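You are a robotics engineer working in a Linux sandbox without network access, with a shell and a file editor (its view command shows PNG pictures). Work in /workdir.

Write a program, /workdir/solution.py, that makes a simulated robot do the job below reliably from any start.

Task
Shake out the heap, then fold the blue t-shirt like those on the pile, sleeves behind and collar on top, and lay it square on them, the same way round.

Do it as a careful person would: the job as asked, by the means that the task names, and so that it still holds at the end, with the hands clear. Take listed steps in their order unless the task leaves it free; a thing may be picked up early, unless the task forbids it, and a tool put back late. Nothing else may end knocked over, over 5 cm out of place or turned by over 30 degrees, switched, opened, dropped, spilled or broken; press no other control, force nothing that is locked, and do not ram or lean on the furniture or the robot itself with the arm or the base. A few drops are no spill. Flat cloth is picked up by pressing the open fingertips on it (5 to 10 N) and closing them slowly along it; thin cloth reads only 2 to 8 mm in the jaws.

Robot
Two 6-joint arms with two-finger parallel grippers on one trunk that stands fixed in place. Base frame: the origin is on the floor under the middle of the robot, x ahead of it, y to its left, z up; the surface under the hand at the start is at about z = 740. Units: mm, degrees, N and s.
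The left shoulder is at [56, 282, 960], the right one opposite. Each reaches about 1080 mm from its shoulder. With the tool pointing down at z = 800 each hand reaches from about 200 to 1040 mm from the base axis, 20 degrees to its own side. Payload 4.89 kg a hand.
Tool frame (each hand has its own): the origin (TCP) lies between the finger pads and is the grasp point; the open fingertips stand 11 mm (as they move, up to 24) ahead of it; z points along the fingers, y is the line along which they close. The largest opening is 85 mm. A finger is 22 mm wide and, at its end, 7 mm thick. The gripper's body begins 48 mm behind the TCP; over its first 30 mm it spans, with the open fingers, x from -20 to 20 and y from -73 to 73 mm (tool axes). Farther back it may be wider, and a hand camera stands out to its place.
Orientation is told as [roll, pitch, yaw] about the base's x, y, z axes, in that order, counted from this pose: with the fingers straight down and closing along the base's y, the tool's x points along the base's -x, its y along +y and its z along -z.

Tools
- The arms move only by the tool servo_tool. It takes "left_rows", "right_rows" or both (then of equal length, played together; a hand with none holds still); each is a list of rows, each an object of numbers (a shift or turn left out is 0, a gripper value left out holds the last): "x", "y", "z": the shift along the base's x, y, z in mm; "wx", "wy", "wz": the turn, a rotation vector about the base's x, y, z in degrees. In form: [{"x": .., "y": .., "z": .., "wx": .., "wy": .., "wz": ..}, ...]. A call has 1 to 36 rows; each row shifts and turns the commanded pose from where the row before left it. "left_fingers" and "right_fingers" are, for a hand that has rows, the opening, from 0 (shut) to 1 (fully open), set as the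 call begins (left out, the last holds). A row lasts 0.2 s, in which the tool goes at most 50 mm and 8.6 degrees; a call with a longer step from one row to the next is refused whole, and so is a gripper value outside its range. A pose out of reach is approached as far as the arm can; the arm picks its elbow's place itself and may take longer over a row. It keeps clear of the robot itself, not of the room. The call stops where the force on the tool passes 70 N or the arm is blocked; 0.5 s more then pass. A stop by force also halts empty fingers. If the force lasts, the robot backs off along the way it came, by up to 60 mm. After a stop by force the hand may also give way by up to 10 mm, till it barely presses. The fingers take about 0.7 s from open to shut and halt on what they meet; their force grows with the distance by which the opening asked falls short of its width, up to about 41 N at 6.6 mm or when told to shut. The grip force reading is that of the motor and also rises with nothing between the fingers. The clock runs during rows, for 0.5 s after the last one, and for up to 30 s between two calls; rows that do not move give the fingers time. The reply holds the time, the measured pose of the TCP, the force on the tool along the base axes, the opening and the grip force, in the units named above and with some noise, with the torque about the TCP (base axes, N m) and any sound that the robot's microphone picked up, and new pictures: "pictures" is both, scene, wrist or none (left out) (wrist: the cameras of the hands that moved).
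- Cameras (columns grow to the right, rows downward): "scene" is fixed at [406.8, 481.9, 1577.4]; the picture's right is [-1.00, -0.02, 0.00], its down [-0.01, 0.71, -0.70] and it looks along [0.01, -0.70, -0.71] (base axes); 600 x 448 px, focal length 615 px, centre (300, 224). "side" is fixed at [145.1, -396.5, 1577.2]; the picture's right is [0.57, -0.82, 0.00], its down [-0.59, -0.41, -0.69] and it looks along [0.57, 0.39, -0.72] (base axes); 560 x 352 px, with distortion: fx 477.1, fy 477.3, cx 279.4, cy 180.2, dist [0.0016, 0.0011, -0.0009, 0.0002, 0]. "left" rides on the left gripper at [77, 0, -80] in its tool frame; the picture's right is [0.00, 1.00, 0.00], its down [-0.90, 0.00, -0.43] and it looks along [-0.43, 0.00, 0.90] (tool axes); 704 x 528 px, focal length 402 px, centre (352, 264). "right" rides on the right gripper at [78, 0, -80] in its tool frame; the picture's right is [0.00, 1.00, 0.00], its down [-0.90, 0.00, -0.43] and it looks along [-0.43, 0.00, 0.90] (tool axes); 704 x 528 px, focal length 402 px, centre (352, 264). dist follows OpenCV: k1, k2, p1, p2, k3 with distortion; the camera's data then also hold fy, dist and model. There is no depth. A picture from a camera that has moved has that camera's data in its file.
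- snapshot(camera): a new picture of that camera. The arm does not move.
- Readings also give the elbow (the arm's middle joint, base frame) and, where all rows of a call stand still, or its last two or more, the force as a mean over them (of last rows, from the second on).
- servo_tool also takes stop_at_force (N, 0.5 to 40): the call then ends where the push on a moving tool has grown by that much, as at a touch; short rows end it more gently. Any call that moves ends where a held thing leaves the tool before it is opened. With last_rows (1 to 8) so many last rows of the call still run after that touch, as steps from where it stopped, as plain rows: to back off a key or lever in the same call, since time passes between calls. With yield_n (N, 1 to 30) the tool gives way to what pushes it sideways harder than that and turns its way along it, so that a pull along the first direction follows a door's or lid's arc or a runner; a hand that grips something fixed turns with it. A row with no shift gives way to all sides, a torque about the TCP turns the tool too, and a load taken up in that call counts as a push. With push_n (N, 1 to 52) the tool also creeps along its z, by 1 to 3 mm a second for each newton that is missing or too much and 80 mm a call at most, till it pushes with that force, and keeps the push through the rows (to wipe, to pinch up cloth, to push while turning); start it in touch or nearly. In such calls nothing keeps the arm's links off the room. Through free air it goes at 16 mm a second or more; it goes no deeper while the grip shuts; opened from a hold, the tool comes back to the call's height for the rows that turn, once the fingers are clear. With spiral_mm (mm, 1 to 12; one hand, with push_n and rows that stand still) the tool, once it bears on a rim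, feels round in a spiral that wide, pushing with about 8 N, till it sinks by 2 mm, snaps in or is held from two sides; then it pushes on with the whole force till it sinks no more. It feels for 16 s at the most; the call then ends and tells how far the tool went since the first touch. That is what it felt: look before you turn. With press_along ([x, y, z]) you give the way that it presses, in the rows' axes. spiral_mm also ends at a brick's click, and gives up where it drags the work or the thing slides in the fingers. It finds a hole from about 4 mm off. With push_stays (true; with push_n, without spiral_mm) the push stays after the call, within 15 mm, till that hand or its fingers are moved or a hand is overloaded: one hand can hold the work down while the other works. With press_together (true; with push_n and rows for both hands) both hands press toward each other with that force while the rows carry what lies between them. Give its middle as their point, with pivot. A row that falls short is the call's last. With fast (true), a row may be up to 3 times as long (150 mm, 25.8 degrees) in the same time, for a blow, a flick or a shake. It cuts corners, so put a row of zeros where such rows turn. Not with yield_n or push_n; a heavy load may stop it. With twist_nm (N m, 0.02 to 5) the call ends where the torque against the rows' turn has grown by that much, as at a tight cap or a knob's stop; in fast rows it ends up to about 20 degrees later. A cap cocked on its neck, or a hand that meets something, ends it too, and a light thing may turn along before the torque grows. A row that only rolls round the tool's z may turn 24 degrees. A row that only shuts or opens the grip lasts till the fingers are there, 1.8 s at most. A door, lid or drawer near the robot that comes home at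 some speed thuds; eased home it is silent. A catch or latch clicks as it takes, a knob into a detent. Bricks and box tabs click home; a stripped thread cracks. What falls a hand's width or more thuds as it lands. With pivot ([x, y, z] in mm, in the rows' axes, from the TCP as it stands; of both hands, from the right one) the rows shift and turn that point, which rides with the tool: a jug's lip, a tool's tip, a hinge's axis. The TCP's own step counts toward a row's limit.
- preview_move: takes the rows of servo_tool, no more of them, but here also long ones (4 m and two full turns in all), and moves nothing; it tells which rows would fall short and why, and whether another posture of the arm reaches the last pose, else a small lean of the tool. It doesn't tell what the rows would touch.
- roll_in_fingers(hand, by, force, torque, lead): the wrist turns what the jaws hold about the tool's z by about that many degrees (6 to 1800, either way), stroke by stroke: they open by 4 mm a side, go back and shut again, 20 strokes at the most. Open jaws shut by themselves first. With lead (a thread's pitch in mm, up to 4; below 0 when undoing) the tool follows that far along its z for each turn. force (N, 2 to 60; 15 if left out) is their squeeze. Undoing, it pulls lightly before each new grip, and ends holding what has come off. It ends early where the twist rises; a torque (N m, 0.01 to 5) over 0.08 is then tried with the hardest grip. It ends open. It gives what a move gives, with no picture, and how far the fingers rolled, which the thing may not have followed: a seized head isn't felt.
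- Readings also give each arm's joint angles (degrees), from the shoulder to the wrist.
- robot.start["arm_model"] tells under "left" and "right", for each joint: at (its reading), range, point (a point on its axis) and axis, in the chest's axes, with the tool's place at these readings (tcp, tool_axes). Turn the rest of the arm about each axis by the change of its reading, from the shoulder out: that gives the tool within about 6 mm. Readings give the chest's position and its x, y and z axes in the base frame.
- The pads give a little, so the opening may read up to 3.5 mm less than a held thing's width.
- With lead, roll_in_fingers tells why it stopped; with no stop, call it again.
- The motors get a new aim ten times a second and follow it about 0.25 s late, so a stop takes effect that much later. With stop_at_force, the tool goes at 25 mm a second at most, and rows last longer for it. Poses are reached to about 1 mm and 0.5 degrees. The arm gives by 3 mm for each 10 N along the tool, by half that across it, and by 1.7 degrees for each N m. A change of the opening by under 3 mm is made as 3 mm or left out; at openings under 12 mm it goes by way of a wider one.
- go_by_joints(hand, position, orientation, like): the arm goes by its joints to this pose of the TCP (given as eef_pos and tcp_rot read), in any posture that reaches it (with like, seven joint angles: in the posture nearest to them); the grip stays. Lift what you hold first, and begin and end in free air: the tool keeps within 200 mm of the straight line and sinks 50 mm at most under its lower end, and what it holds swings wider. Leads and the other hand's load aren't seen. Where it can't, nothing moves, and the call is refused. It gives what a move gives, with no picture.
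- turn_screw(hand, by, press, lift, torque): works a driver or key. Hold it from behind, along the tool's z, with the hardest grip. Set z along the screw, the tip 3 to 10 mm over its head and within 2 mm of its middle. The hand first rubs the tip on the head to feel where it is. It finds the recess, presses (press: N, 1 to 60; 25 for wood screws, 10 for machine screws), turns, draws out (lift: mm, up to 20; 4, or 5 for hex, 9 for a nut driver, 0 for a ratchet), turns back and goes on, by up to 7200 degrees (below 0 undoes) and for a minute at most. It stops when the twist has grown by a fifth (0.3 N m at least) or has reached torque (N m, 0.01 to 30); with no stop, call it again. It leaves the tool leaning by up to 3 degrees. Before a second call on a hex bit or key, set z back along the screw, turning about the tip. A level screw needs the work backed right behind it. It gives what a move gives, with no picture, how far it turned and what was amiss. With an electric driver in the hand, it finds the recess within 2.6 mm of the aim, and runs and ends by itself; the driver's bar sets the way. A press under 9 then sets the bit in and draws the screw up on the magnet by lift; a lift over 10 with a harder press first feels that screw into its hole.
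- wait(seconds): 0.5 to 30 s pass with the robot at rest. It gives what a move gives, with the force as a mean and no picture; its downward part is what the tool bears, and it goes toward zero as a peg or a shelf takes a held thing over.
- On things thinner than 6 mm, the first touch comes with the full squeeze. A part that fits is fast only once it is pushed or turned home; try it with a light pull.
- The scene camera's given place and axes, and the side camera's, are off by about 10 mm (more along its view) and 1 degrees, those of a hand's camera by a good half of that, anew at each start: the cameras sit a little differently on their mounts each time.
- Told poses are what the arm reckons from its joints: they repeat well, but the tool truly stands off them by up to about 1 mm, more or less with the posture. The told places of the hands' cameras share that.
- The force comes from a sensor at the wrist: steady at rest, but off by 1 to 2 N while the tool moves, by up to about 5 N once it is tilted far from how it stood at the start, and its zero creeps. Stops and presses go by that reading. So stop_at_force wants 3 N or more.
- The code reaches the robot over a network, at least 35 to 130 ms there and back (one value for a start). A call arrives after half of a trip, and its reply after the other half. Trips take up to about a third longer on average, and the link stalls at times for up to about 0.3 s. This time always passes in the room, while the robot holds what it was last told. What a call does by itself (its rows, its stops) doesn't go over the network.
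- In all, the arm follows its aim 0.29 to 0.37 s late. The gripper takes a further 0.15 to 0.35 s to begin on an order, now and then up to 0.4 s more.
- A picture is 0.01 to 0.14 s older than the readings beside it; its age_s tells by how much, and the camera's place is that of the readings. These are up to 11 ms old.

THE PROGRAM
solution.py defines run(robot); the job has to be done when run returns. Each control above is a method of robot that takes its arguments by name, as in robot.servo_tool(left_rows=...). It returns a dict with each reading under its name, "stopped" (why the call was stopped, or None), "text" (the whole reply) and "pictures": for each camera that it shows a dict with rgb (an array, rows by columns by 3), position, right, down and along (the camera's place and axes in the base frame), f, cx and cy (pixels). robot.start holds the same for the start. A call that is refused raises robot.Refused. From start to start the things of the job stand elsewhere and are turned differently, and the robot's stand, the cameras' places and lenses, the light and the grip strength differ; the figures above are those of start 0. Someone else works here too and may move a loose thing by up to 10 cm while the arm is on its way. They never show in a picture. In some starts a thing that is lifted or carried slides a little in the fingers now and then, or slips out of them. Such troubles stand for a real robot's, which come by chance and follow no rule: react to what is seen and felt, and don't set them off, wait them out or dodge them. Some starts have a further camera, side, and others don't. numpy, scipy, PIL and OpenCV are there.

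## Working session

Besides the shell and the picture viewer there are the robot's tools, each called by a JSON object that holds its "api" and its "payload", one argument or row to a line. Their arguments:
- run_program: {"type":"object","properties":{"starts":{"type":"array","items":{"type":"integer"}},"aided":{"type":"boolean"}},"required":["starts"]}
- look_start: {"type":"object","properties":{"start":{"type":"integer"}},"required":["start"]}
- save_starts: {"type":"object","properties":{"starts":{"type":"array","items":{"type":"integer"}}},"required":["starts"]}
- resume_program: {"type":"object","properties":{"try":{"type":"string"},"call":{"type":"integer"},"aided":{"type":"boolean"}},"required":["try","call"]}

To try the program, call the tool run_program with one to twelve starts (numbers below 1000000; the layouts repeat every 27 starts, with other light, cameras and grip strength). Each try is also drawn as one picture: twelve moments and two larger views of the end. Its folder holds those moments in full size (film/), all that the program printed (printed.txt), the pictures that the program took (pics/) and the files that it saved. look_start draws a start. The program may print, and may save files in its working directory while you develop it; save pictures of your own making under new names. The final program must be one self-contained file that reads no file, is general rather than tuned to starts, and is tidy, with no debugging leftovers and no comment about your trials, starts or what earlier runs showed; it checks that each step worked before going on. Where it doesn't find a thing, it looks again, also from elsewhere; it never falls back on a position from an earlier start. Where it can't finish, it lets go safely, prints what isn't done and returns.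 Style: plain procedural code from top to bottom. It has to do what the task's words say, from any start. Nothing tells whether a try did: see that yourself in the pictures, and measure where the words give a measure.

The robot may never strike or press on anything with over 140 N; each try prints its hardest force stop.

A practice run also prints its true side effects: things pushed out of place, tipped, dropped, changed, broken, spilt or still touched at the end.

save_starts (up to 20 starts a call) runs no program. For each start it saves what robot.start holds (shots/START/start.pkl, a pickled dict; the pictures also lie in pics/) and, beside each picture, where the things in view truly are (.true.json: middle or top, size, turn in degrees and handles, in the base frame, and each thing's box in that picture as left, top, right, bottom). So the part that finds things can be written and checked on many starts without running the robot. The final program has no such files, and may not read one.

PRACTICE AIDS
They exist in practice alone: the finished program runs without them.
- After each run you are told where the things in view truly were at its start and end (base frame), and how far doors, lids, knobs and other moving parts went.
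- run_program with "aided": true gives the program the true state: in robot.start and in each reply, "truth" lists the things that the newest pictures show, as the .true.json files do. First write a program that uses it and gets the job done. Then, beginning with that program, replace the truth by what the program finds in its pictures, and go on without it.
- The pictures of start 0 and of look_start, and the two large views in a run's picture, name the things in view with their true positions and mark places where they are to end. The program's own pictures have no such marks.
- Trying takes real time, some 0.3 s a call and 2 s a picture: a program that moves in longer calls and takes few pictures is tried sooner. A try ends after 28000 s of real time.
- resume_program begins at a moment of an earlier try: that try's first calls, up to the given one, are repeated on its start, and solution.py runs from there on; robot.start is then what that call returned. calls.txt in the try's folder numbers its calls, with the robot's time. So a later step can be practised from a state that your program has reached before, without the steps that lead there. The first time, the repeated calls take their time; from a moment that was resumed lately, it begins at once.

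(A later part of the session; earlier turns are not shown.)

```bash
cd /workdir/dev; wc -l *.py; cat motion.py
```

```text
   46 arm.py
  227 base.py
   22 col.py
   80 dbg.py
   66 dry.py
    8 ed.py
   49 fake.py
   41 fin.py
   14 lay.py
   13 lg.py
   22 meas.py
   18 mont.py
  230 motion.py
   41 off.py
   18 om.py
   23 ortho.py
   21 overview.py
   35 prof.py
  192 see.py
  141 shape.py
  409 steps.py
   18 t1.py
    5 t2.py
    7 t3.py
   14 t4.py
   20 t5.py
   14 t6.py
   21 t7.py
   11 tops.py
   11 x1.py
 1837 total
"""Shake out a t-shirt, fold it like those on the pile and lay it square on them.

The shirt is hung from a sleeve, shaken and caught at its lowest corner, laid out, and taken up along
the line of its first fold. Laid face down, it gets its other side and its hem folded in. The package
is then hung from its folded edge and laid face up on the pile. Where both hands cannot reach the
pile, the pile is drawn nearer first and pushed back to its place afterwards.
"""
import cv2
import numpy as np
from scipy import ndimage
from scipy.optimize import least_squares
from scipy.spatial.transform import Rotation

HANDS = ("left", "right")
SHOULDER = {"left": np.array([60.0, 420.0]), "right": np.array([60.0, -420.0])}
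X, Y = np.eye(2)
UP = np.array([0.0, 0.0, 1.0])
DOWN = np.diag([-1.0, 1.0, -1.0])
MIRROR = np.diag([1.0, -1.0, 1.0])
CAMERA_AT = np.array([77.0, 0.0, -80.0])
STILL = {"x": 0.0}
TABLE = 740.0
PILE_TOP = TABLE + 39
CELL = 2.0
ATTEMPTS = 1
GRID = np.arange(0, 1400, CELL), np.arange(-900, 1400, CELL)

state = {}


class Trouble(Exception):
    """A step did not come out as planned."""


class Missed(Trouble):
    """A grasp failed and left the cloth as it was, so the step can be tried again."""


# ---------------------------------------------------------------- geometry

def length(v):
    return np.linalg.norm(v, axis=-1)


def unit(v):
    return v / length(v)[..., None]


def heading(v):
    return np.degrees(np.arctan2(v[1], v[0]))


def toward(degrees):
    return np.array([np.cos(np.radians(degrees)), np.sin(np.radians(degrees))])


def angle_between(start, end):
    return (heading(end) - heading(start) + 180) % 360 - 180


def left_of(v):
    return np.array([-v[1], v[0]])


def at(spot, z):
    return np.array([spot[0], spot[1], z], float)


def turn(axis, degrees):
    return Rotation.from_rotvec(np.asarray(axis, float) * degrees, degrees=True).as_matrix()


def tool(yaw, lean=0.0, way=X):
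    """Fingers down with this yaw, then leaned so that they point along a level direction."""
    return turn(at(-left_of(way), 0), lean) @ turn(UP, yaw) @ DOWN


def position(hand):
    return np.array(state["reading"][hand + "_eef_pos"], float)


def attitude(hand):
    return Rotation.from_euler("xyz", state["reading"][hand + "_tcp_rot"], degrees=True).as_matrix() @ DOWN


def opening(hand):
    return state["reading"][hand + "_gripper_width"]


# ---------------------------------------------------------------- arms

def posture(hand, p, R):
    """For a tool pose: the distance from shoulder to wrist, the arm's links as line segments, and the wrist's roll."""
    flip = MIRROR if hand == "right" else np.eye(3)
    p, R = flip @ p, flip @ R @ flip
    along, shoulder = R[:, 2], at(SHOULDER["left"], 960)
    wrist = p - 242 * along
    w = wrist - shoulder
    out = np.sqrt(max(w[0] ** 2 + w[1] ** 2 - 134 ** 2, 1.0))
    swing = np.arctan2(w[1], w[0]) + np.arctan2(134, out)
    ahead, side = np.array([[np.cos(swing), np.sin(swing), 0], [-np.sin(swing), np.cos(swing), 0]])
    link = unit((along @ ahead) * UP - along[2] * ahead)
    out, up = out - 100 * (link @ ahead), w[2] - 100 * link[2]
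    span = np.hypot(out, up)
    bend = np.arccos(np.clip((span ** 2 - 425 ** 2 - 392 ** 2) / (2 * 425 * 392), -1, 1))
    lift = np.arctan2(out, up) - np.arctan2(392 * np.sin(bend), 425 + 392 * np.cos(bend))
    knuckle = wrist - 100 * link
    forearm = knuckle + 127 * side
    elbow = shoulder + 425 * (np.sin(lift) * ahead + np.cos(lift) * UP) - 7 * side
    lens = p + R @ CAMERA_AT
    links = np.array([[p - 60 * along, wrist - 15 * along], [wrist, knuckle - 15 * link],
                      [knuckle, forearm + 15 * side], [forearm, elbow], [elbow, elbow - 130 * side],
                      [elbow - 130 * side, shoulder - 138 * side], [lens, lens]])
    return span, links @ flip, np.degrees(np.arccos(np.clip(-link @ R[:, 0], -1, 1)))


def gaps(one, other):
    """Distances between the links of two arms."""
    share = np.linspace(0, 1, 12)[:, None, None]
    points = (one[:, 0] * (1 - share) + one[:, 1] * share)[:, :, None] - other[:, 0]
    way = other[:, 1] - other[:, 0]
    foot = np.clip((points * way).sum(-1) / ((way * way).sum(-1) + 1e-9), 0, 1)
    return length(points - foot[..., None] * way).min(0).ravel()


def overreach(span, links, roll):
    """By how many mm an arm is too stretched, too folded, too near the table and the walls, or too twisted."""
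    ends = links.reshape(-1, 3)
    return np.maximum([span - 798, 228 - span, TABLE + 45 - ends[:, 2].min(),
                       *(ends[:, :2].max(0) + 75 - state["far corner"]), 2 * (roll - 162)], 0)


def strain(poses):
    """By how many mm {hand: pose} breaks the limits of reach and room; a hand left out stands still."""
    arms = {h: posture(h, *(poses[h] if h in poses else (position(h), attitude(h)))) for h in HANDS}
    return np.concatenate([overreach(*arms[h]) for h in poses] +
                          [np.maximum(114 - gaps(arms["left"][1], arms["right"][1]), 0)])


def ease(poses, guess=None):
    """Lean the tools as little as will bring the poses within reach and clear of each other."""
    def leaned(leans):
        return {h: (p, turn(at(lean, 0), 1) @ R) for (h, (p, R)), lean in zip(poses.items(), leans.reshape(-1, 2))}

    leans = np.zeros(2 * len(poses))
    if strain(poses).any():
        leans = least_squares(lambda v: np.concatenate([0.25 * v, strain(leaned(v))]),
                              leans if guess is None else guess, x_scale=10.0, ftol=1e-3, max_nfev=20).x
    return leaned(leans), leans


def difference(a, b):
    return b[0] - a[0], Rotation.from_matrix(b[1] @ a[1].T).as_rotvec(degrees=True)


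def pieces(a, b, step, angle):
    """In how many steps of this size the hands get from poses a to poses b."""
    return max(1, *(int(np.ceil(max(length(np.array(difference(a[h], b[h]))) / [step, angle]))) for h in b))


def servo(**arguments):
    try:
        state["reading"] = state["robot"].servo_tool(**arguments)
    except state["robot"].Refused as refusal:
        raise Trouble(f"a move was refused: {refusal}")
    return state["reading"]["stopped"]


def move(stops, step=45.0, fingers=None, rest=0, **options):
    """Go through a list of {hand: (position, attitude)}. Tells whether a touch ended the move."""
    wanted = last = {h: (position(h), attitude(h)) for h in stops[0]}
    rows, leans = {h: [] for h in last}, None
    for goal in stops:
        way = {h: difference(wanted[h], goal[h]) for h in goal}
        for share in np.linspace(0, 1, pieces(wanted, goal, 130, 30) + 1)[1:]:
            poses, leans = ease({h: (p + share * way[h][0], turn(way[h][1], share) @ R)
                                 for h, (p, R) in wanted.items()}, leans)
            count = pieces(last, poses, step, 8)
            for h in poses:
                row = np.concatenate(difference(last[h], poses[h])) / count
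                rows[h] += [dict(zip(("x", "y", "z", "wx", "wy", "wz"), row.tolist()))] * count
            last = poses
        wanted = goal
    for h in rows:
        rows[h] += [STILL] * rest
        if fingers is not None:
            options[h + "_fingers"] = fingers / 85
    for first in range(0, max(map(len, rows.values())), 36):
        stopped = servo(**{h + "_rows": rows[h][first:first + 36] for h in rows}, **options)
        if stopped and "changed by as much" in stopped:
            return True
        if stopped:
            raise Trouble(stopped)
    if max(length(position(h) - last[h][0]) for h in last) > 45:
        raise Trouble("a hand fell short of its goal")
    return False


def shift(hands, offset, **options):
    return move([{h: (position(h) + offset, attitude(h)) for h in hands}], **options)


def set_fingers(hands, width, **options):
    servo(**{h + "_rows": [STILL] * 2 for h in hands}, **{h + "_fingers": width / 85 for h in hands}, **options)


def touch_down(hand, force=4):
    if not shift([hand], (TABLE - position(hand)[2]) * UP, stop_at_force=force):
        raise Trouble("the fingers found no surface")


def shake(hands, depth, times):
    rows = [{"z": -depth}, STILL, {"z": depth}, STILL] * times
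    stopped = servo(**{h + "_rows": rows for h in hands}, fast=True)
    if stopped:
        raise Trouble(stopped)


def let_go(hands, away, width=22):
    """Open a little, slip out of the cloth, and rise clear of it."""
    set_fingers(hands, width)
    shift(hands, at(away, 45), step=25)
    shift(hands, 90 * UP)


def park(hands):
    """Take empty hands up and out of the way."""
    move([{h: (at(SHOULDER[h] * [1, 0.8] + 400 * X, 1200), tool(-45)) for h in hands}], fingers=85)
```

```bash
cd /workdir/dev; cat steps.py
```

```text
# ---------------------------------------------------------------- handling cloth

def radius(hand, spot):
    return length(spot - SHOULDER[hand])


def x_at(hand, y, distance):
    """The x at which a hand at this y is this far from its shoulder."""
    return SHOULDER[hand][0] + np.sqrt(max(distance ** 2 - (y - SHOULDER[hand][1]) ** 2, 0))


def grip(hand, spot, line, usual):
    """A spot, and a yaw near the usual one that closes the fingers as nearly along a line as lets both tips touch."""
    for change in sorted(range(-90, 91, 5), key=abs):
        yaw = usual + (heading(line) + change - usual) % 180 - 90
        for lean in sorted(range(-40, 51, 2), key=abs):
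            R = tool(yaw, lean, unit(spot - SHOULDER[hand]))
            if not overreach(*posture(hand, at(spot, TABLE + 30), R))[:2].any():
                if abs(R[2, 1]) < 0.09:
                    return spot, yaw
                break
    raise Trouble("the cloth lies out of reach")


def check_unmoved(hand, spot):
    """Make sure that the cloth under a hovering hand lies as it did in the last look."""
    around = np.dstack([*np.mgrid[-45:45:3, -45:45:3], np.zeros((30, 30))]) + at(spot, TABLE + 8)
    colours, seen = sample(take(hand), around)
    for view in state["views"]:
        earlier, shown = sample(view, around)
        both = seen & shown
        if both.sum() > 400 and np.mean((blueness(colours) > 0.22)[both] != (blueness(earlier) > 0.22)[both]) < 0.25:
            return
    raise Missed("the cloth has been moved")


def pinch(grips, width=44, push=7, top=TABLE + 8, hover=140, least=1.0):
    """Press the open fingertips on the cloth at {hand: (spot, yaw)} and close them on at least this thickness."""
    move([{h: (at(spot, top + hover), tool(yaw)) for h, (spot, yaw) in grips.items()}], fingers=width, rest=1)
    for hand, (spot, _) in grips.items():
        check_unmoved(hand, spot)
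    move([{h: (at(spot, top + 40), tool(yaw)) for h, (spot, yaw) in grips.items()}])
    for hand in grips:
        touch_down(hand)
    set_fingers(grips, 0, push_n=push, press_along=[0, 0, -1])
    shift(grips, 6 * UP, rest=3)
    if min(map(opening, grips)) < least:
        let_go(grips, [0, 0], width)
        raise Missed("a pinch caught too little cloth")


def pair(right, left, z, yaw=-90, lean=0, way=X):
    """Poses for both hands at one height, with the same attitude."""
    return {"left": (at(left, z), tool(yaw, lean, way)), "right": (at(right, z), tool(yaw, lean, way))}


def raise_and_stretch(right, way, span, z, yaw=-90):
    """Lift what both hands hold into a line from this place of the right hand, and pull it just taut."""
    goal = pair(right + 20 * way, right + (span - 25) * way, z, yaw)
    if max(position(h)[2] for h in HANDS) < 1000:
        move([{h: (at(0.75 * position(h) + 0.25 * goal[h][0], 1000), attitude(h)) for h in HANDS}, goal])
    else:
        move([goal])
    for step, options in ((55, {"stop_at_force": 3}), (-4, {})):
        move([{h: (position(h) + at(way, 0) * step * sign, attitude(h)) for h, sign in zip(HANDS, (1, -1))}], **options)
    return (position("left") - position("right"))[:2]


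def fold_over(grips, point, normal, rise=0.35, lean=0):
    """Carry the pinched spots in arcs to their mirror images across a line, and let go."""
    stops = []
    for t in np.linspace(0, 1, 7)[1:]:
        stops.append({})
        for hand, (spot, yaw) in grips.items():
            distance = 2 * (point - spot) @ normal
            share = t / 2 + (1 - np.cos(np.pi * t)) / 4
            z = TABLE + 28 + 11 * t + rise * distance * np.sin(np.pi * t)
            stops[-1][hand] = at(spot + share * distance * normal, z), tool(yaw, lean * t, -normal)
    move(stops, step=33)
    let_go(grips, lean * normal, 34 - lean * 0.8)


def retried(step, *arguments):
    """Do a step, up to three times while its grasp misses."""
    for _ in range(2):
        try:
            return step(*arguments)
        except Missed as trouble:
            print("Trying again:", trouble)
    return step(*arguments)


# ---------------------------------------------------------------- shaking out

def tip_to_lift(outline, printed):
    """The wearer's right sleeve where the shirt lies open enough to tell it, else the lobe that sticks out farthest."""
    cloth = filled(outline)
    collar = collar_of(outline) if cloth.sum() * CELL ** 2 > 1.2e5 else None
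    if collar:
        side = left_of(collar[1]) * (1 if printed is None else -1)
        tip = outline[(outline @ side).argmax()]
        if (tip - collar[0]) @ side > 280 > (collar[0] - tip) @ collar[1]:
            return tip, -side
    reach = length(outline - centre_of(cloth))
    lobe = (reach > reach.max() - 20) & (length(outline - outline[reach.argmax()]) < 70)
    tip = nearest(outline, outline[lobe].mean(0))
    return tip, unit(centre_of(cloth) - tip)


def put_down():
    """Lower the shirt onto the table, if a hand holds it, with the held end drawn out toward the right hand."""
    holding = [h for h in HANDS if 1 < opening(h) < 15]
    for hand in HANDS:
        if hand not in holding[:1]:
            set_fingers([hand], 50)
            shift([hand], max(1000 - position(hand)[2], 1) * UP)
            park([hand])
    for hand in holding[:1]:
        end = np.maximum(state["near corner"] + [170, 110], [450, -300])
        stops = [(position(hand), max(position(hand)[2], 1100)), (end + [50, 230], 1400), (end + [50, 230], 1030), (end, 775)]
        move([{hand: (at(spot, z), tool(-45))} for spot, z in stops])
        let_go([hand], [0, 0], 50)
        park([hand])


def lift_by_tip(spots):
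    """Take the shirt up by a tip with the right hand and shake it out. The left hand fetches a tip that lies too far."""
    tip, inward = tip_to_lift(*find_shirt(spots))
    hand = "right" if radius("right", tip) < 1000 else "left"
    park([h for h in HANDS if h != hand])
    pinch({hand: grip(hand, tip + 13 * inward, inward, -45)}, width=50, top=TABLE + 20, hover=190)
    if hand == "left":
        put_down()
        raise Missed("the tip lay beyond the right hand's reach")
    over = state["near corner"] + [300, 380]
    way = unit(over - SHOULDER["right"])
    over = SHOULDER["right"] + way * min(radius("right", over), 745)
    move([{"right": (at(position("right"), 1000), attitude("right"))},
          {"right": (at(over, 1400), tool(heading(way), 50, way))},
          {"right": (at(over, 1690), tool(heading(way), 90, way))}])
    shake(["right"], 120, 3)


def sight_lowest_corner(spot, azimuth, distance):
    """Look sideways at the hanging shirt. Gives the camera's place and its lowest corner as seen from there."""
    R = tool(azimuth, 66, toward(azimuth))
    move([{"left": (spot - distance * R[:, 2], R)}], fingers=85, rest=2)
    view = take("left")
    eye = camera(view)[0]
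    across, heights = np.arange(-170, 170, CELL), np.arange(1400, 790, -CELL)
    points = at(spot, 0) + across[:, None] * at(left_of(toward(azimuth)), 0) + heights[:, None, None] * UP
    colours, seen = sample(view, points)
    found = patches(grown(grown(seen & (blueness(colours) > 0.33), -2), 2), 1500)
    if not found:
        raise Trouble("nothing hangs from the hand")
    rows, columns = np.nonzero(found[0])
    return eye, points[rows.max(), int(columns[rows >= rows.max() - 3].mean())]


def catch_lowest_corner():
    """With the left hand, take the corner of the shirt that hangs lowest."""
    corner = position("right") - 735 * UP
    distance = radius("left", corner[:2])
    azimuth = heading(corner[:2] - SHOULDER["left"]) - np.degrees(np.arccos(min((distance + 25000 / distance) / 780, 1)))
    eye, corner = sight_lowest_corner(corner, azimuth - 35, 300)
    other_eye, other = sight_lowest_corner(corner + 22 * UP, azimuth, 190)
    shares = np.linalg.lstsq(np.stack([corner - eye, other_eye - other], 1), other_eye - eye, rcond=None)[0]
    sighted, corner = eye + shares[0] * (corner - eye), other_eye + shares[1] * (other - other_eye)
    if length(corner - sighted) > 20:
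        raise Missed("the two views disagree about the lowest corner")
    R = attitude("left")
    move([{"left": (corner + at(ahead * toward(azimuth), up), R)} for ahead, up in ((-130, 35), (9, 19))], step=35)
    set_fingers(["left"], 0)
    if opening("left") < 1:
        set_fingers(["left"], 85)
        shift(["left"], -200 * R[:, 2])
        raise Missed("the lowest corner was not caught")


def lay_diagonally():
    """Stretch the shirt between its two corners and draw it out on the table; the right hand lets go."""
    span = length(position("left") - position("right")) + 15
    front, y = state["near corner"] + [50, 40]
    right = np.array([max(front, x_at("right", y, 315)), y])
    way = unit(np.array([max(1.2 * (y + 230), 0, x_at("left", y + span, 315) - right[0]), span]))
    line = raise_and_stretch(right + 240 * X, way, span, 1330)
    stops = ((330, 1300), (330, 1200), (0, 870), (7, 790))
    move([pair(right - x * left_of(way), right - x * left_of(way) + line, z) for x, z in stops])
    let_go(["right"], [0, 0], 50)
    return right + 200 * way - 240 * left_of(way), way


# ---------------------------------------------------------------- folding

def lay_face_up(spot, way):
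    """The left hand holds a hem corner. Add the shoulder of that side, and spread the shirt toward the robot."""
    outline, _ = find_shirt({"right": spot}, again=0)
    collar = collar_of(outline, turn(UP, -125)[:2, :2] @ way)
    if collar is None:
        raise Trouble("the shirt has not fallen open")
    middle, out = collar
    shoulder = nearest(outline, middle + (state["pile"]["width"] / 2 + 8) * left_of(out) - 32 * out)
    pinch({"right": grip("right", shoulder - 20 * out, left_of(out), -45)})
    front, y = state["near corner"] + [0, 85]
    end = min(np.clip(760, front + 400, front + 500), x_at("left", y + 580, 895) - 65)
    start = max(end - 440, 320)
    line = raise_and_stretch(np.array([start + 60, y]), toward(80), 610, 1310)
    shake(HANDS, 60, 2)
    stops = ((start, 1280), (start + 40, 1190), (end - 20, 790), (end, 772))
    move([pair(np.array([x, y]), [x, y] + line, z, -85) for x, z in stops], step=35)
    let_go(["left"], [0, 0], 50)


def lay_face_down():
    """The right hand holds a shoulder. Add the hem below it, and lay the shirt over with that side folded in."""
    shoulder = position("right")[:2]
    outline, printed = find_shirt({"left": shoulder + [-150, 480]}, again=0)
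    if printed is None:
        raise Trouble("the shirt does not lie face up")
    near, far = outline[(outline @ [-1, 1.2]).argmax()], outline[(outline @ [1, 1.2]).argmax()]
    if not 250 < length(far - near) < 520:
        raise Trouble("the hem does not lie open")
    way = unit(far - near)
    hem = nearest(outline, far - (203 - state["pile"]["width"] / 2) * way)
    pinch({"left": grip("left", hem - 24 * left_of(way), way, -90)}, least=2.6)
    span = length(position("left") - position("right"))
    front, side = state["near corner"]
    y = np.clip(-330, side + 15, side + 90)
    end = np.clip(max(x_at("right", y, 410), x_at("left", y + span, 410)), front + 25, front + 130)
    start = min(end + 535, x_at("right", y, 1015), x_at("left", y + span, 1015))
    line = raise_and_stretch(np.array([min(shoulder[0], 760), y]), Y, span, 1330)
    shake(HANDS, 60, 2)
    stops = ((start, 1290, 55), (start, 1235, 55), (end + 55, 800, 40), (end, 770, 40))
    move([pair(np.array([x, y]), [x, y] + line, z, lean=lean) for x, z, lean in stops], step=35)
    let_go(HANDS, [-45, 0])
    return np.array([end - 10, y - 55])


def fold_far_side(corner):
    """Fold the far sleeve and the far side in, so that the collar ends in the middle."""
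    outline, _ = find_shirt({"left": corner + [190, 560], "right": corner + [230, 160]})
    point, axis, miss = line_through(edge_facing(outline, -X))
    axis *= -np.sign(axis[1])
    collar = collar_of(outline, axis)
    if collar is None or miss > 10:
        raise Trouble("the first fold does not lie straight")
    away = left_of(axis)
    below, beside = (collar[0] - outline) @ axis, (outline - point) @ away
    sleeve, hem = outline[beside.argmax()], outline[(beside + below).argmax()]
    width = np.clip(2 * (collar[0] - point) @ away, state["pile"]["width"] - 5, state["pile"]["width"] + 12)
    grips = {"left": grip("left", hem + 20 * (axis - away), away, -90), "right": grip("right", sleeve - 17 * away, away, -30)}
    pinch(grips)
    fold_over(grips, point + (width + 14) * away, -away)
    return point + width / 2 * away + axis * ((collar[0] - point) @ axis), axis


def fold_hem(collar, axis):
    """Fold the hem up to just under the collar, by both its corners where the right hand reaches one."""
    outline, _ = find_shirt({"left": collar - 540 * axis, "right": collar - 140 * axis})
    strip = box_of(outline, axis)
    axis = strip["axis"]
    foot, beside = strip["foot"], 100 * left_of(axis)
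    if radius("right", foot + beside) < max(radius("left", foot + beside + 600 * axis) - 10, 920):
        beside = -beside
    spots = {"left": foot + beside, "right": foot - beside} if radius("right", foot - beside) < 1050 else {"left": foot}
    grips = {h: grip(h, nearest(outline, spot) + INSET() * axis, axis, 0) for h, spot in spots.items()}
    if len(grips) == 1:
        park(["right"])
    pinch(grips, width=56, push=12, top=TABLE + 14, least=2.6)
    fold = foot + (strip["length"] - state["pile"]["length"] - 20) * axis
    fold_over(grips, fold, axis, 0.35 if len(grips) > 1 else 0.22, 15)
    return fold + 200 * axis, axis


def INSET():
    return 27 if round(state["near corner"][1] / 50) % 2 else 14


# ---------------------------------------------------------------- stacking

def find_package(spot, axis):
    """Measure the folded shirt, which lies near this spot with its collar this way."""
    return box_of(find_shirt({"left": spot + [-60, 330], "right": spot})[0], axis)


def way_to_draw(pile, package):
    """The shortest shift of the pile after which both hands can work over it."""
    beside = -left_of(pile["axis"])
    others = cv2.convexHull(package["outline"].astype(np.float32))
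    for cramped, stretched, margin in ((450, 1000, 10), (410, 1010, 10), (370, 1020, 10), (300, 1040, -40)):
        for distance in range(0, 700, 10):
            for angle in sorted(range(-30, 31, 3), key=abs):
                offset = distance * toward(heading(beside) + angle)
                foot, moved = pile["foot"] + offset, pile["outline"][::5] + offset
                if (radius("right", foot + 327 * pile["axis"] + 90 * beside) < stretched
                        and radius("left", foot - 90 * beside) > cramped
                        and moved[:, 0].min() > min(state["near corner"][0] + margin, pile["outline"][:, 0].min() - 1)
                        and moved[:, 0].max() < state["far corner"][0] - 50
                        and max(cv2.pointPolygonTest(others, tuple(p), True) for p in moved) < -40):
                    return offset
    raise Trouble("there is no room to bring the pile within reach")


def draw_pile(offset):
    """Press on the middle of the bare pile and draw it over the table."""
    pile = state["pile"]
    spot, yaw = grip("left", middle_of(pile), pile["axis"], -90)
    move([{"left": (at(spot, PILE_TOP + z), tool(yaw))} for z in (160, 40)], fingers=43)
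    touch_down("left")
    set_fingers(["left"], 43, push_n=25)
    shift(["left"], at(offset, 0), step=14, push_n=25)
    shift(["left"], 130 * UP, fingers=52)
    find_pile(middle_of(pile) + offset, pile["axis"])


def astride(spot, face, z, lean=0):
    """Poses for both hands on the folded edge of a package whose front looks in this direction when it hangs."""
    return pair(spot - 90 * left_of(face), spot + 90 * left_of(face), z, heading(face) - 90, lean, face)


def lay_package(spot, axis):
    """Hang the folded shirt from its folded edge, turn it, and lay it face up on the pile."""
    package = find_package(spot, axis)
    front, edge = -package["axis"], package["foot"] + 8 * package["axis"]
    pinch({h: grip(h, p[:2], front, heading(front) - 90) for h, (p, _) in astride(edge, front, 0).items()},
          width=56, push=12, top=TABLE + 20, least=2.6)
    foot, axis = state["pile"]["foot"], state["pile"]["axis"]
    stops = [astride(edge - back * front, front, TABLE + z) for back, z in ((5, 75), (100, 245), (210, 430))]
    for share in (1 / 3, 2 / 3, 1):
        spot = (1 - share) * (edge - 210 * front) + share * (foot + 250 * axis)
        face = toward(heading(front) + share * angle_between(front, axis))
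        stops.append(astride(spot, face, PILE_TOP + 400, 30 * share))
    move(stops, step=35)
    stops = ((327, 390, 45), (327, 340, 45), (67, 78, 40), (7, 36, 40))
    move([astride(foot + ahead * axis, axis, PILE_TOP + z, lean) for ahead, z, lean in stops], step=30)
    let_go(HANDS, -50 * axis)
    park(HANDS)


def push_pile(home):
    """Push the pile back by its sides, along lines through its middle, with the fingertips just over the table."""
    for pushes_left in range(4, -1, -1):
        pile = state["pile"]
        axis, twist = pile["axis"], angle_between(pile["axis"], home["axis"])
        middle = pile["foot"] + axis * home["length"] / 2
        offset = middle_of(home) - middle
        if length(offset) < 22 or not pushes_left:
            break
        normal = max((axis, -axis, left_of(axis), -left_of(axis)), key=lambda side: side @ offset)
        way = normal + np.clip(offset @ left_of(normal) / (offset @ normal), -0.6, 0.6) * left_of(normal)
        lever = -home["length" if abs(normal @ axis) > 0.5 else "width"] / 2 * way - 14 * normal
        R, twisting = tool(heading(normal) % 180 - 180, 12, normal), turn(UP, twist)
        spot, goal = middle + lever, middle + (offset @ normal) * way + twisting[:2, :2] @ lever
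        move([{"left": (at(spot - 26 * normal, TABLE + z), R)} for z in (190, 60)], fingers=85)
        move([{"left": (at(p, TABLE + 19), turned)} for p, turned in ((spot - 26 * normal, R), (spot, R), (goal, twisting @ R))], step=16)
        move([{"left": (position("left") + at(-25 * normal, up), attitude("left"))} for up in (0, 130)])
        find_pile(middle_of(home), home["axis"], PILE_TOP + 12)
    if length(offset) > 40 or abs(twist) > 20:
        raise Trouble("the pile is not back in its place")


def stack(spot, axis):
    """Bring the pile within reach and lay the folded shirt on it. Tells how far the shirt reaches beyond the pile."""
    package = find_package(spot, axis)
    pile = find_pile(middle_of(state["pile"]), state["pile"]["axis"])
    state.setdefault("home", pile)
    offset = way_to_draw(pile, package)
    if offset.any():
        draw_pile(offset)
    retried(lay_package, spot, axis)
    pile = state["pile"]
    outline = find_pile(middle_of(pile), pile["axis"], PILE_TOP + 12)["outline"]
    state["pile"] = pile
    return overhang(outline, pile)


# ---------------------------------------------------------------- the job

def fold_and_stack(spots):
    """Do the job once, from a loose shirt near {hand: spot} to a folded one on the pile."""
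    retried(lift_by_tip, spots)
    retried(catch_lowest_corner)
    retried(lay_face_up, *lay_diagonally())
    corner = retried(lay_face_down)
    collar, axis = retried(fold_far_side, corner)
    spot, axis = retried(fold_hem, collar, axis)
    return stack(spot, axis)


def run(robot):
    state.clear()
    state.update({"robot": robot, "reading": robot.start, "far corner": np.array([1e4, 1e4]),
                  "mount": {h: np.zeros(6) for h in HANDS}, "white": {h: 1.0 for h in HANDS}})
    try:
        pile, heap = find_both(survey_table())
        find_pile(pile)
        spots = {"right": heap}
        for attempt in range(ATTEMPTS):
            try:
                print("overhang", fold_and_stack(spots))
                push_pile(state["home"])
                break
            except Trouble as trouble:
                print("Starting over:", trouble)
                put_down()
                spots = {"left": state["near corner"] + [280, 680], "right": state["near corner"] + [280, 220]}
        park(HANDS)
    except Trouble as trouble:
        print("Not done:", trouble)
```

```bash
cd /workdir/dev; cat see.py shape.py
```

```text
# ---------------------------------------------------------------- pictures

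def take(hand):
    """A picture of a hand's camera, with the parts of it that the robot itself does not cover."""
    picture = state["robot"].snapshot(camera=hand)["pictures"][hand]
    view = {"hand": hand, "rgb": cv2.GaussianBlur(picture["rgb"].astype(np.float32), (0, 0), 0.7),
            "eye": np.array(picture["position"]), "axes": np.stack([picture[k] for k in ("right", "down", "along")], 1),
            "f": picture["f"], "centre": np.array([picture["cx"], picture["cy"]]) - 0.5}
    free = np.zeros(view["rgb"].shape[:2], np.uint8)
    free[3:305, 3:-3] = 1
    free[305:-3, 250:440] = opening(hand) > 80
    for arm in HANDS:
        links = posture(arm, position(arm), attitude(arm))[1]
        for k in range(3, 6) if arm == hand else range(7):
            pixels, depths = project(view, np.linspace(*links[k], 12))
            for pixel, depth in zip(pixels[depths > 120], depths[depths > 120]):
                cv2.circle(free, tuple(map(int, pixel)), int(view["f"] * (55 if k in (0, 6) else 85) / depth), 0, -1)
    view["free"] = free
    return view


def camera(view):
    """Where the camera stood and how, with its mount's error taken out."""
    error = state["mount"][view["hand"]]
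    return view["eye"] + view["axes"] @ error[:3], view["axes"] @ turn(error[3:], 1)


def project(view, points):
    eye, axes = camera(view)
    local = (points - eye) @ axes
    return view["centre"] + view["f"] * local[..., :2] / np.maximum(local[..., 2:], 1), local[..., 2]


def sample(view, points):
    """The colours that a view shows at a grid of points, and which of the points it shows."""
    pixels = project(view, points)[0].astype(np.float32)
    colours = cv2.remap(view["rgb"], pixels, None, cv2.INTER_LINEAR) + 3
    return colours / state["white"][view["hand"]], cv2.remap(view["free"], pixels, None, cv2.INTER_NEAREST) > 0


def blueness(colours):
    return (colours[..., 2] - colours[..., 0]) / (colours[..., 2] + colours[..., 0])


def white_of(views):
    """The table's colour in one camera: the commonest pale tint in front of the robot."""
    ahead = np.dstack([*np.mgrid[250:950:7, -250:550:8], np.full((100, 100), TABLE)])
    pixels = np.concatenate([colours[seen] for colours, seen in (sample(view, ahead) for view in views)])
    tints = blueness(pixels)
    weights, bins = np.histogram(tints, 100, (-0.25, 0.25), weights=pixels[:, 0] ** 4)
    alike = pixels[abs(tints - bins[ndimage.uniform_filter1d(weights, 3).argmax()]) < 0.012]
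    return np.median(alike[alike[:, 1] >= np.median(alike[:, 1])], 0)


def spots_of(cells):
    return np.array([GRID[0][0], GRID[1][0]]) + CELL * np.asarray(cells, float)


def cells_of(spots):
    return np.rint((spots - spots_of([0, 0])) / CELL).astype(np.int32)


def top_view(views, z):
    """The plane at height z, each cell from the view that looks down on it most steeply, and the cells seen."""
    points = np.dstack([*np.meshgrid(*GRID, indexing="ij"), np.full((len(GRID[0]), len(GRID[1])), z)])
    colours, best = np.ones(points.shape, np.float32), np.full(points.shape[:2], 1.6)
    for view in views:
        shown, seen = sample(view, points)
        slant = np.hypot(GRID[0][:, None] - view["eye"][0], GRID[1] - view["eye"][1]) / (view["eye"][2] - z)
        better = seen & (slant < best)
        colours[better], best[better] = shown[better], slant[better]
    return colours, best < 1.6


def grown(mask, radius):
    """A mask widened by this radius, or narrowed where it is below zero."""
    disc = cv2.getStructuringElement(cv2.MORPH_ELLIPSE, (2 * int(abs(radius) / CELL) + 1,) * 2)
    return (cv2.dilate if radius > 0 else cv2.erode)(mask.astype(np.uint8), disc) > 0


def patches(mask, least=0.0):
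    """The connected parts of a mask that cover at least this many square mm, largest first."""
    _, labels, stats, _ = cv2.connectedComponentsWithStats(mask.astype(np.uint8), connectivity=4)
    areas = stats[1:, cv2.CC_STAT_AREA] * CELL ** 2
    return [labels == k + 1 for k in np.argsort(-areas)[:4] if areas[k] >= least]


def filled(outline):
    mask = np.zeros((len(GRID[0]), len(GRID[1])), np.uint8)
    return cv2.fillPoly(mask, [cells_of(outline)[:, ::-1].copy()], 1) > 0


def outline_of(mask):
    """The border of a patch, counter-clockwise, as points 2 mm apart."""
    contour = cv2.findContours(mask.astype(np.uint8), cv2.RETR_EXTERNAL, cv2.CHAIN_APPROX_NONE)[0][0]
    points = ndimage.gaussian_filter1d(spots_of(contour[:, 0, ::-1]), 1.2, axis=0, mode="wrap")
    if cv2.contourArea(points.astype(np.float32), oriented=True) < 0:
        points = points[::-1]
    points = np.vstack([points, points[:1]])
    run = np.concatenate([[0], np.cumsum(length(np.diff(points, axis=0)))])
    return np.stack([np.interp(np.arange(0, run[-1], 2.0), run, points[:, k]) for k in range(2)], 1)


def vantage(hand, spot, height, yaw):
    """A pose from which the hand's camera looks down on a spot, as steeply as the arm can."""
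    home = SHOULDER[hand] * [1, 0.7] + 360 * X
    upright = tool(yaw)
    sight = upright @ unit(np.array([-0.21, 0.0, 1.0]))
    for share in np.linspace(0, 1, 41):
        eye = at(spot + share * (home - spot), TABLE + height)
        R = Rotation.align_vectors([at(spot, TABLE) - eye], [sight])[0].as_matrix() @ upright
        if not overreach(*posture(hand, eye - R @ CAMERA_AT, R)).any():
            break
    return eye - R @ CAMERA_AT, R


def look(spots, height=600, yaw=-90):
    """Pictures from above of {hand: spot}."""
    move([{h: vantage(h, spot, height, yaw) for h, spot in spots.items()}], fingers=85, rest=1)
    return [take(h) for h in spots]


# ---------------------------------------------------------------- the table

def rough_table(views):
    """The table top's front, right, back and left edge, to a centimetre or two."""
    colours, seen = top_view(views, TABLE)
    light = colours[..., 1]
    pale = seen & (abs(blueness(cv2.blur(colours, (3, 3)))) < 0.04) & (light > 0.3)
    pale &= light > 0.8 * ndimage.grey_closing(light, 9)
    top = patches(grown(grown(pale, -10), 10), 2e5)
    if not top or top[0][-1].any() or top[0][:, -1].any():
        raise Trouble("the table cannot be made out")
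    return np.array([axis[top[0].sum(1 - k) * CELL > 60][[0, -1]] for k, axis in enumerate(GRID)]).T.ravel()


def edge_pixels(view, edges, side):
    """Where a view from over the table shows one of its edges: a step in tint at the walls, else in brightness."""
    axis, outward = side % 2, 1 if side > 1 else -1
    steps, stations = np.arange(-32, 32, 0.5), np.arange(edges[1 - axis] + 40, edges[3 - axis] - 40, 3.0)
    points = np.full((len(stations), len(steps), 3), TABLE)
    points[..., axis], points[..., 1 - axis] = edges[side] + outward * steps, stations[:, None]
    colours, seen = sample(view, points)
    colours = cv2.GaussianBlur(colours, (0, 0), 2)
    change = np.gradient(blueness(colours) / 0.004 if side > 1 else -colours[..., 1] / 0.012, axis=1)
    index, found = np.arange(len(stations)), change[:, 16:-16].argmax(1) + 16
    bare = np.maximum.accumulate(abs(blueness(colours)), axis=1)[index, found - 14] < 0.08
    good = seen.all(1) & bare & (change[index, found] > 1) & ((view["eye"][axis] - edges[side]) * outward < 0)
    return project(view, points[index, found][good][::4])[0]


def fit_table(views, edges):
    """Fit the table's edges, and the errors of both cameras' mounts, to the edges in all views."""
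    marks = [(view, side, edge_pixels(view, edges, side)) for view in views for side in range(4)]

    def misfit(guess):
        state["mount"] = {"left": guess[:6], "right": guess[6:12]}
        misses = [guess[:12] / np.tile([5, 5, 12, 0.6, 0.6, 0.6], 2), (guess[12:16] - edges) / 30, guess[16:]]
        for view, side, pixels in marks:
            if len(pixels) > 4:
                eye, axes = camera(view)
                ways = np.insert((pixels - view["centre"]) / view["f"], 2, 1, axis=1) @ axes.T
                depths = (TABLE - eye[2]) / ways[:, 2]
                spots = (eye + ways * depths[:, None]) @ turn(UP, guess[16])
                misses.append((spots[:, side % 2] - guess[12 + side]) * view["f"] / depths)
        return np.concatenate(misses)

    start = np.concatenate([state["mount"]["left"], state["mount"]["right"], edges, [0]])
    best = least_squares(misfit, start, loss="soft_l1", x_scale="jac", max_nfev=25).x
    misfit(best)
    return best[12:16]


def survey_table():
    """Find the table, and use its edges to calibrate the hands' cameras."""
    views = []
    for lean in (0, 22):
        move([{"left": (np.array([380.0, 330, 1400]), tool(0, lean, Y)),
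               "right": (np.array([380.0, -170, 1400]), tool(0, lean / 2, Y))}], fingers=85, rest=1)
        views += [take(h) for h in HANDS]
    state["white"] = {h: white_of([view for view in views if view["hand"] == h]) for h in HANDS}
    edges = rough_table(views)
    state["far corner"] = edges[2:]
    spots = {"left": edges[:2] + [200, 780], "right": edges[:2] + [200, 150]}
    for height, yaw in ((620, 80), (330, 110), (330, 20), (330, -110), (620, -80)):
        views += look(spots, height, yaw)
    fit_table(views, edges)
    edges = fit_table(views, rough_table(views))
    state["near corner"], state["far corner"] = edges[:2], edges[2:]
    return views


# ---------------------------------------------------------------- shapes

def cloth_in(views, heights):
    """Cloth on or beside the table that fills the space between these heights; its print; and the cells seen."""
    room = filled(np.array([[0, state["near corner"][1] - 90], [state["far corner"][0] - 8, state["near corner"][1] - 90],
                            state["far corner"] - 8, [0, state["far corner"][1] - 8]]))
    cloth = room
    for z in heights:
        colours, seen = top_view(views, z)
        blue = seen & (blueness(colours) > 0.22)
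        printed = ndimage.binary_fill_holes(blue) & seen & ~blue
        cloth = cloth & (blue | printed)
    return grown(grown(cloth, -3), 3), printed, seen | ~room


def corners_of(outline):
    """The indices of an outline's sharp outer corners."""
    before, after = outline - np.roll(outline, 6, 0), np.roll(outline, -6, 0) - outline
    bend = angle_between(before.T, after.T)
    return np.flatnonzero((bend > 25) & (bend == ndimage.maximum_filter1d(bend, 11, mode="wrap")))


def collar_of(outline, facing=None):
    """The middle between the collar's two points, and the direction in which the collar faces; None if none shows."""
    best, found = 3.0, None
    corners = corners_of(outline)
    for first in corners:
        for count in (corners - first) % len(outline):
            if 60 < count < 115:
                arc = np.roll(outline, -first, 0)[:count + 1]
                middle, width = (arc[0] + arc[-1]) / 2, length(arc[-1] - arc[0])
                out = -left_of(unit(arc[-1] - arc[0]))
                bow = 1 - ((arc - middle) @ left_of(out) / (width / 2)) ** 2
                depth = (middle - arc) @ out @ bow / (bow @ bow)
                score = np.hypot.reduce([(width - 156) / 12, (depth - 27) / 6, np.std((middle - arc) @ out - depth * bow) / 2.5,
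                                         0 if facing is None else length(out - facing) / 0.3])
                if score < best:
                    best, found = score, (middle, out)
    return found


def box_of(outline, axis):
    """A folded garment's rectangle: the middle of its foot, its axis from there to the collar, its width and length."""
    for _ in range(3):
        along, beside = outline @ axis, outline @ left_of(axis)
        share = (along - along.min()) / np.ptp(along)
        sides = [(share > 0.12) & (share < 0.75) & (sign * (beside - beside.mean()) > 0) for sign in (1, -1)]
        axis = unit(axis + left_of(axis) * np.mean([np.polyfit(along[k], beside[k], 1)[0] for k in sides]))
    along, beside = outline @ axis, outline @ left_of(axis)
    left, right = (np.median(beside[k]) for k in sides)
    foot = np.median(along[(share < 0.5) & (abs(beside - (left + right) / 2) < 0.38 * (left - right))])
    return {"foot": foot * axis + (left + right) / 2 * left_of(axis), "axis": axis, "width": left - right,
            "length": along.max() - foot, "outline": outline}


def middle_of(box):
    return box["foot"] + box["axis"] * box["length"] / 2


def overhang(outline, box):
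    """How far an outline reaches beyond a rectangle at most."""
    local = (outline - middle_of(box)) @ np.stack([box["axis"], left_of(box["axis"])], 1)
    return (abs(local) - [box["length"] / 2, box["width"] / 2]).max()


def centre_of(mask):
    return spots_of(np.argwhere(mask).mean(0))


def nearest(outline, spot):
    return outline[length(outline - spot).argmin()]


def line_through(points):
    """The straight line that most of these points lie on: a point, the direction, and the typical miss."""
    fit = cv2.fitLine(points.astype(np.float32), cv2.DIST_WELSCH, 6, 0.01, 0.001).ravel().astype(float)
    return fit[2:], fit[:2], np.percentile(abs((points - fit[2:]) @ left_of(fit[:2])), 70)


def edge_facing(outline, direction):
    """The points of an outline at which it faces this direction, to within 25 degrees."""
    return outline[unit((np.roll(outline, -6, 0) - np.roll(outline, 6, 0))) @ left_of(direction) > 0.9]


# ---------------------------------------------------------------- finding the shirts

def look_closely(spots, heights, pick, again=2):
    """Look down on {hand: spot}, and again where a picked patch of cloth runs out of sight. Gives it and its print."""
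    views = []
    for _ in range(again + 1):
        views += look(spots)
        cloth, printed, seen = cloth_in(views, heights)
        patch = pick(cloth)
        hidden = patches(grown(patch, 6) & ~seen, 120)
        if not hidden:
            break
        spot = centre_of(hidden[0])
        spots = {h: spot + other - nearest(np.array([*spots.values()]), spot) for h, other in spots.items()}
    state["views"] = views
    return patch, printed & patch


def find_shirt(spots, again=2):
    """The outline of the loose shirt, and where its print shows (None if it does not)."""
    def pick(cloth):
        found = patches(cloth & ~grown(filled(state["pile"]["outline"]), 10), 2e4)
        if not found:
            raise Trouble("the shirt is not where it was expected")
        return found[0]

    patch, printed = look_closely(spots, [TABLE + 4], pick, again)
    return outline_of(patch), centre_of(printed) if printed.sum() * CELL ** 2 > 2000 else None


def find_pile(spot, axis=None, top=PILE_TOP):
    """Measure the pile, which stands near this spot."""
    def pick(cloth):
        found = patches(cloth, 5e4)
        if not found:
            raise Trouble("the pile is not where it was expected")
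        return min(found, key=lambda patch: length(centre_of(patch) - spot))

    outline = outline_of(look_closely({"left": spot}, [top - 17, top - 2], pick)[0])
    if axis is None:
        collar = collar_of(outline)
        if collar is None:
            raise Trouble("the pile shows no collar")
        axis = collar[1]
    state["pile"] = box_of(outline, axis)
    return state["pile"]


def find_both(views):
    """Roughly where the pile and the loose shirt lie: the pile is the larger and squarer of the two."""
    found = patches(cloth_in(views, [PILE_TOP - 17, PILE_TOP - 2])[0], 1.5e4)
    if len(found) < 2:
        raise Trouble("the heap and the pile cannot be told apart")
    found.sort(key=lambda patch: -patch.sum() ** 2 / np.prod(cv2.minAreaRect(outline_of(patch).astype(np.float32))[1]))
    return centre_of(found[0]), centre_of(found[1])
```

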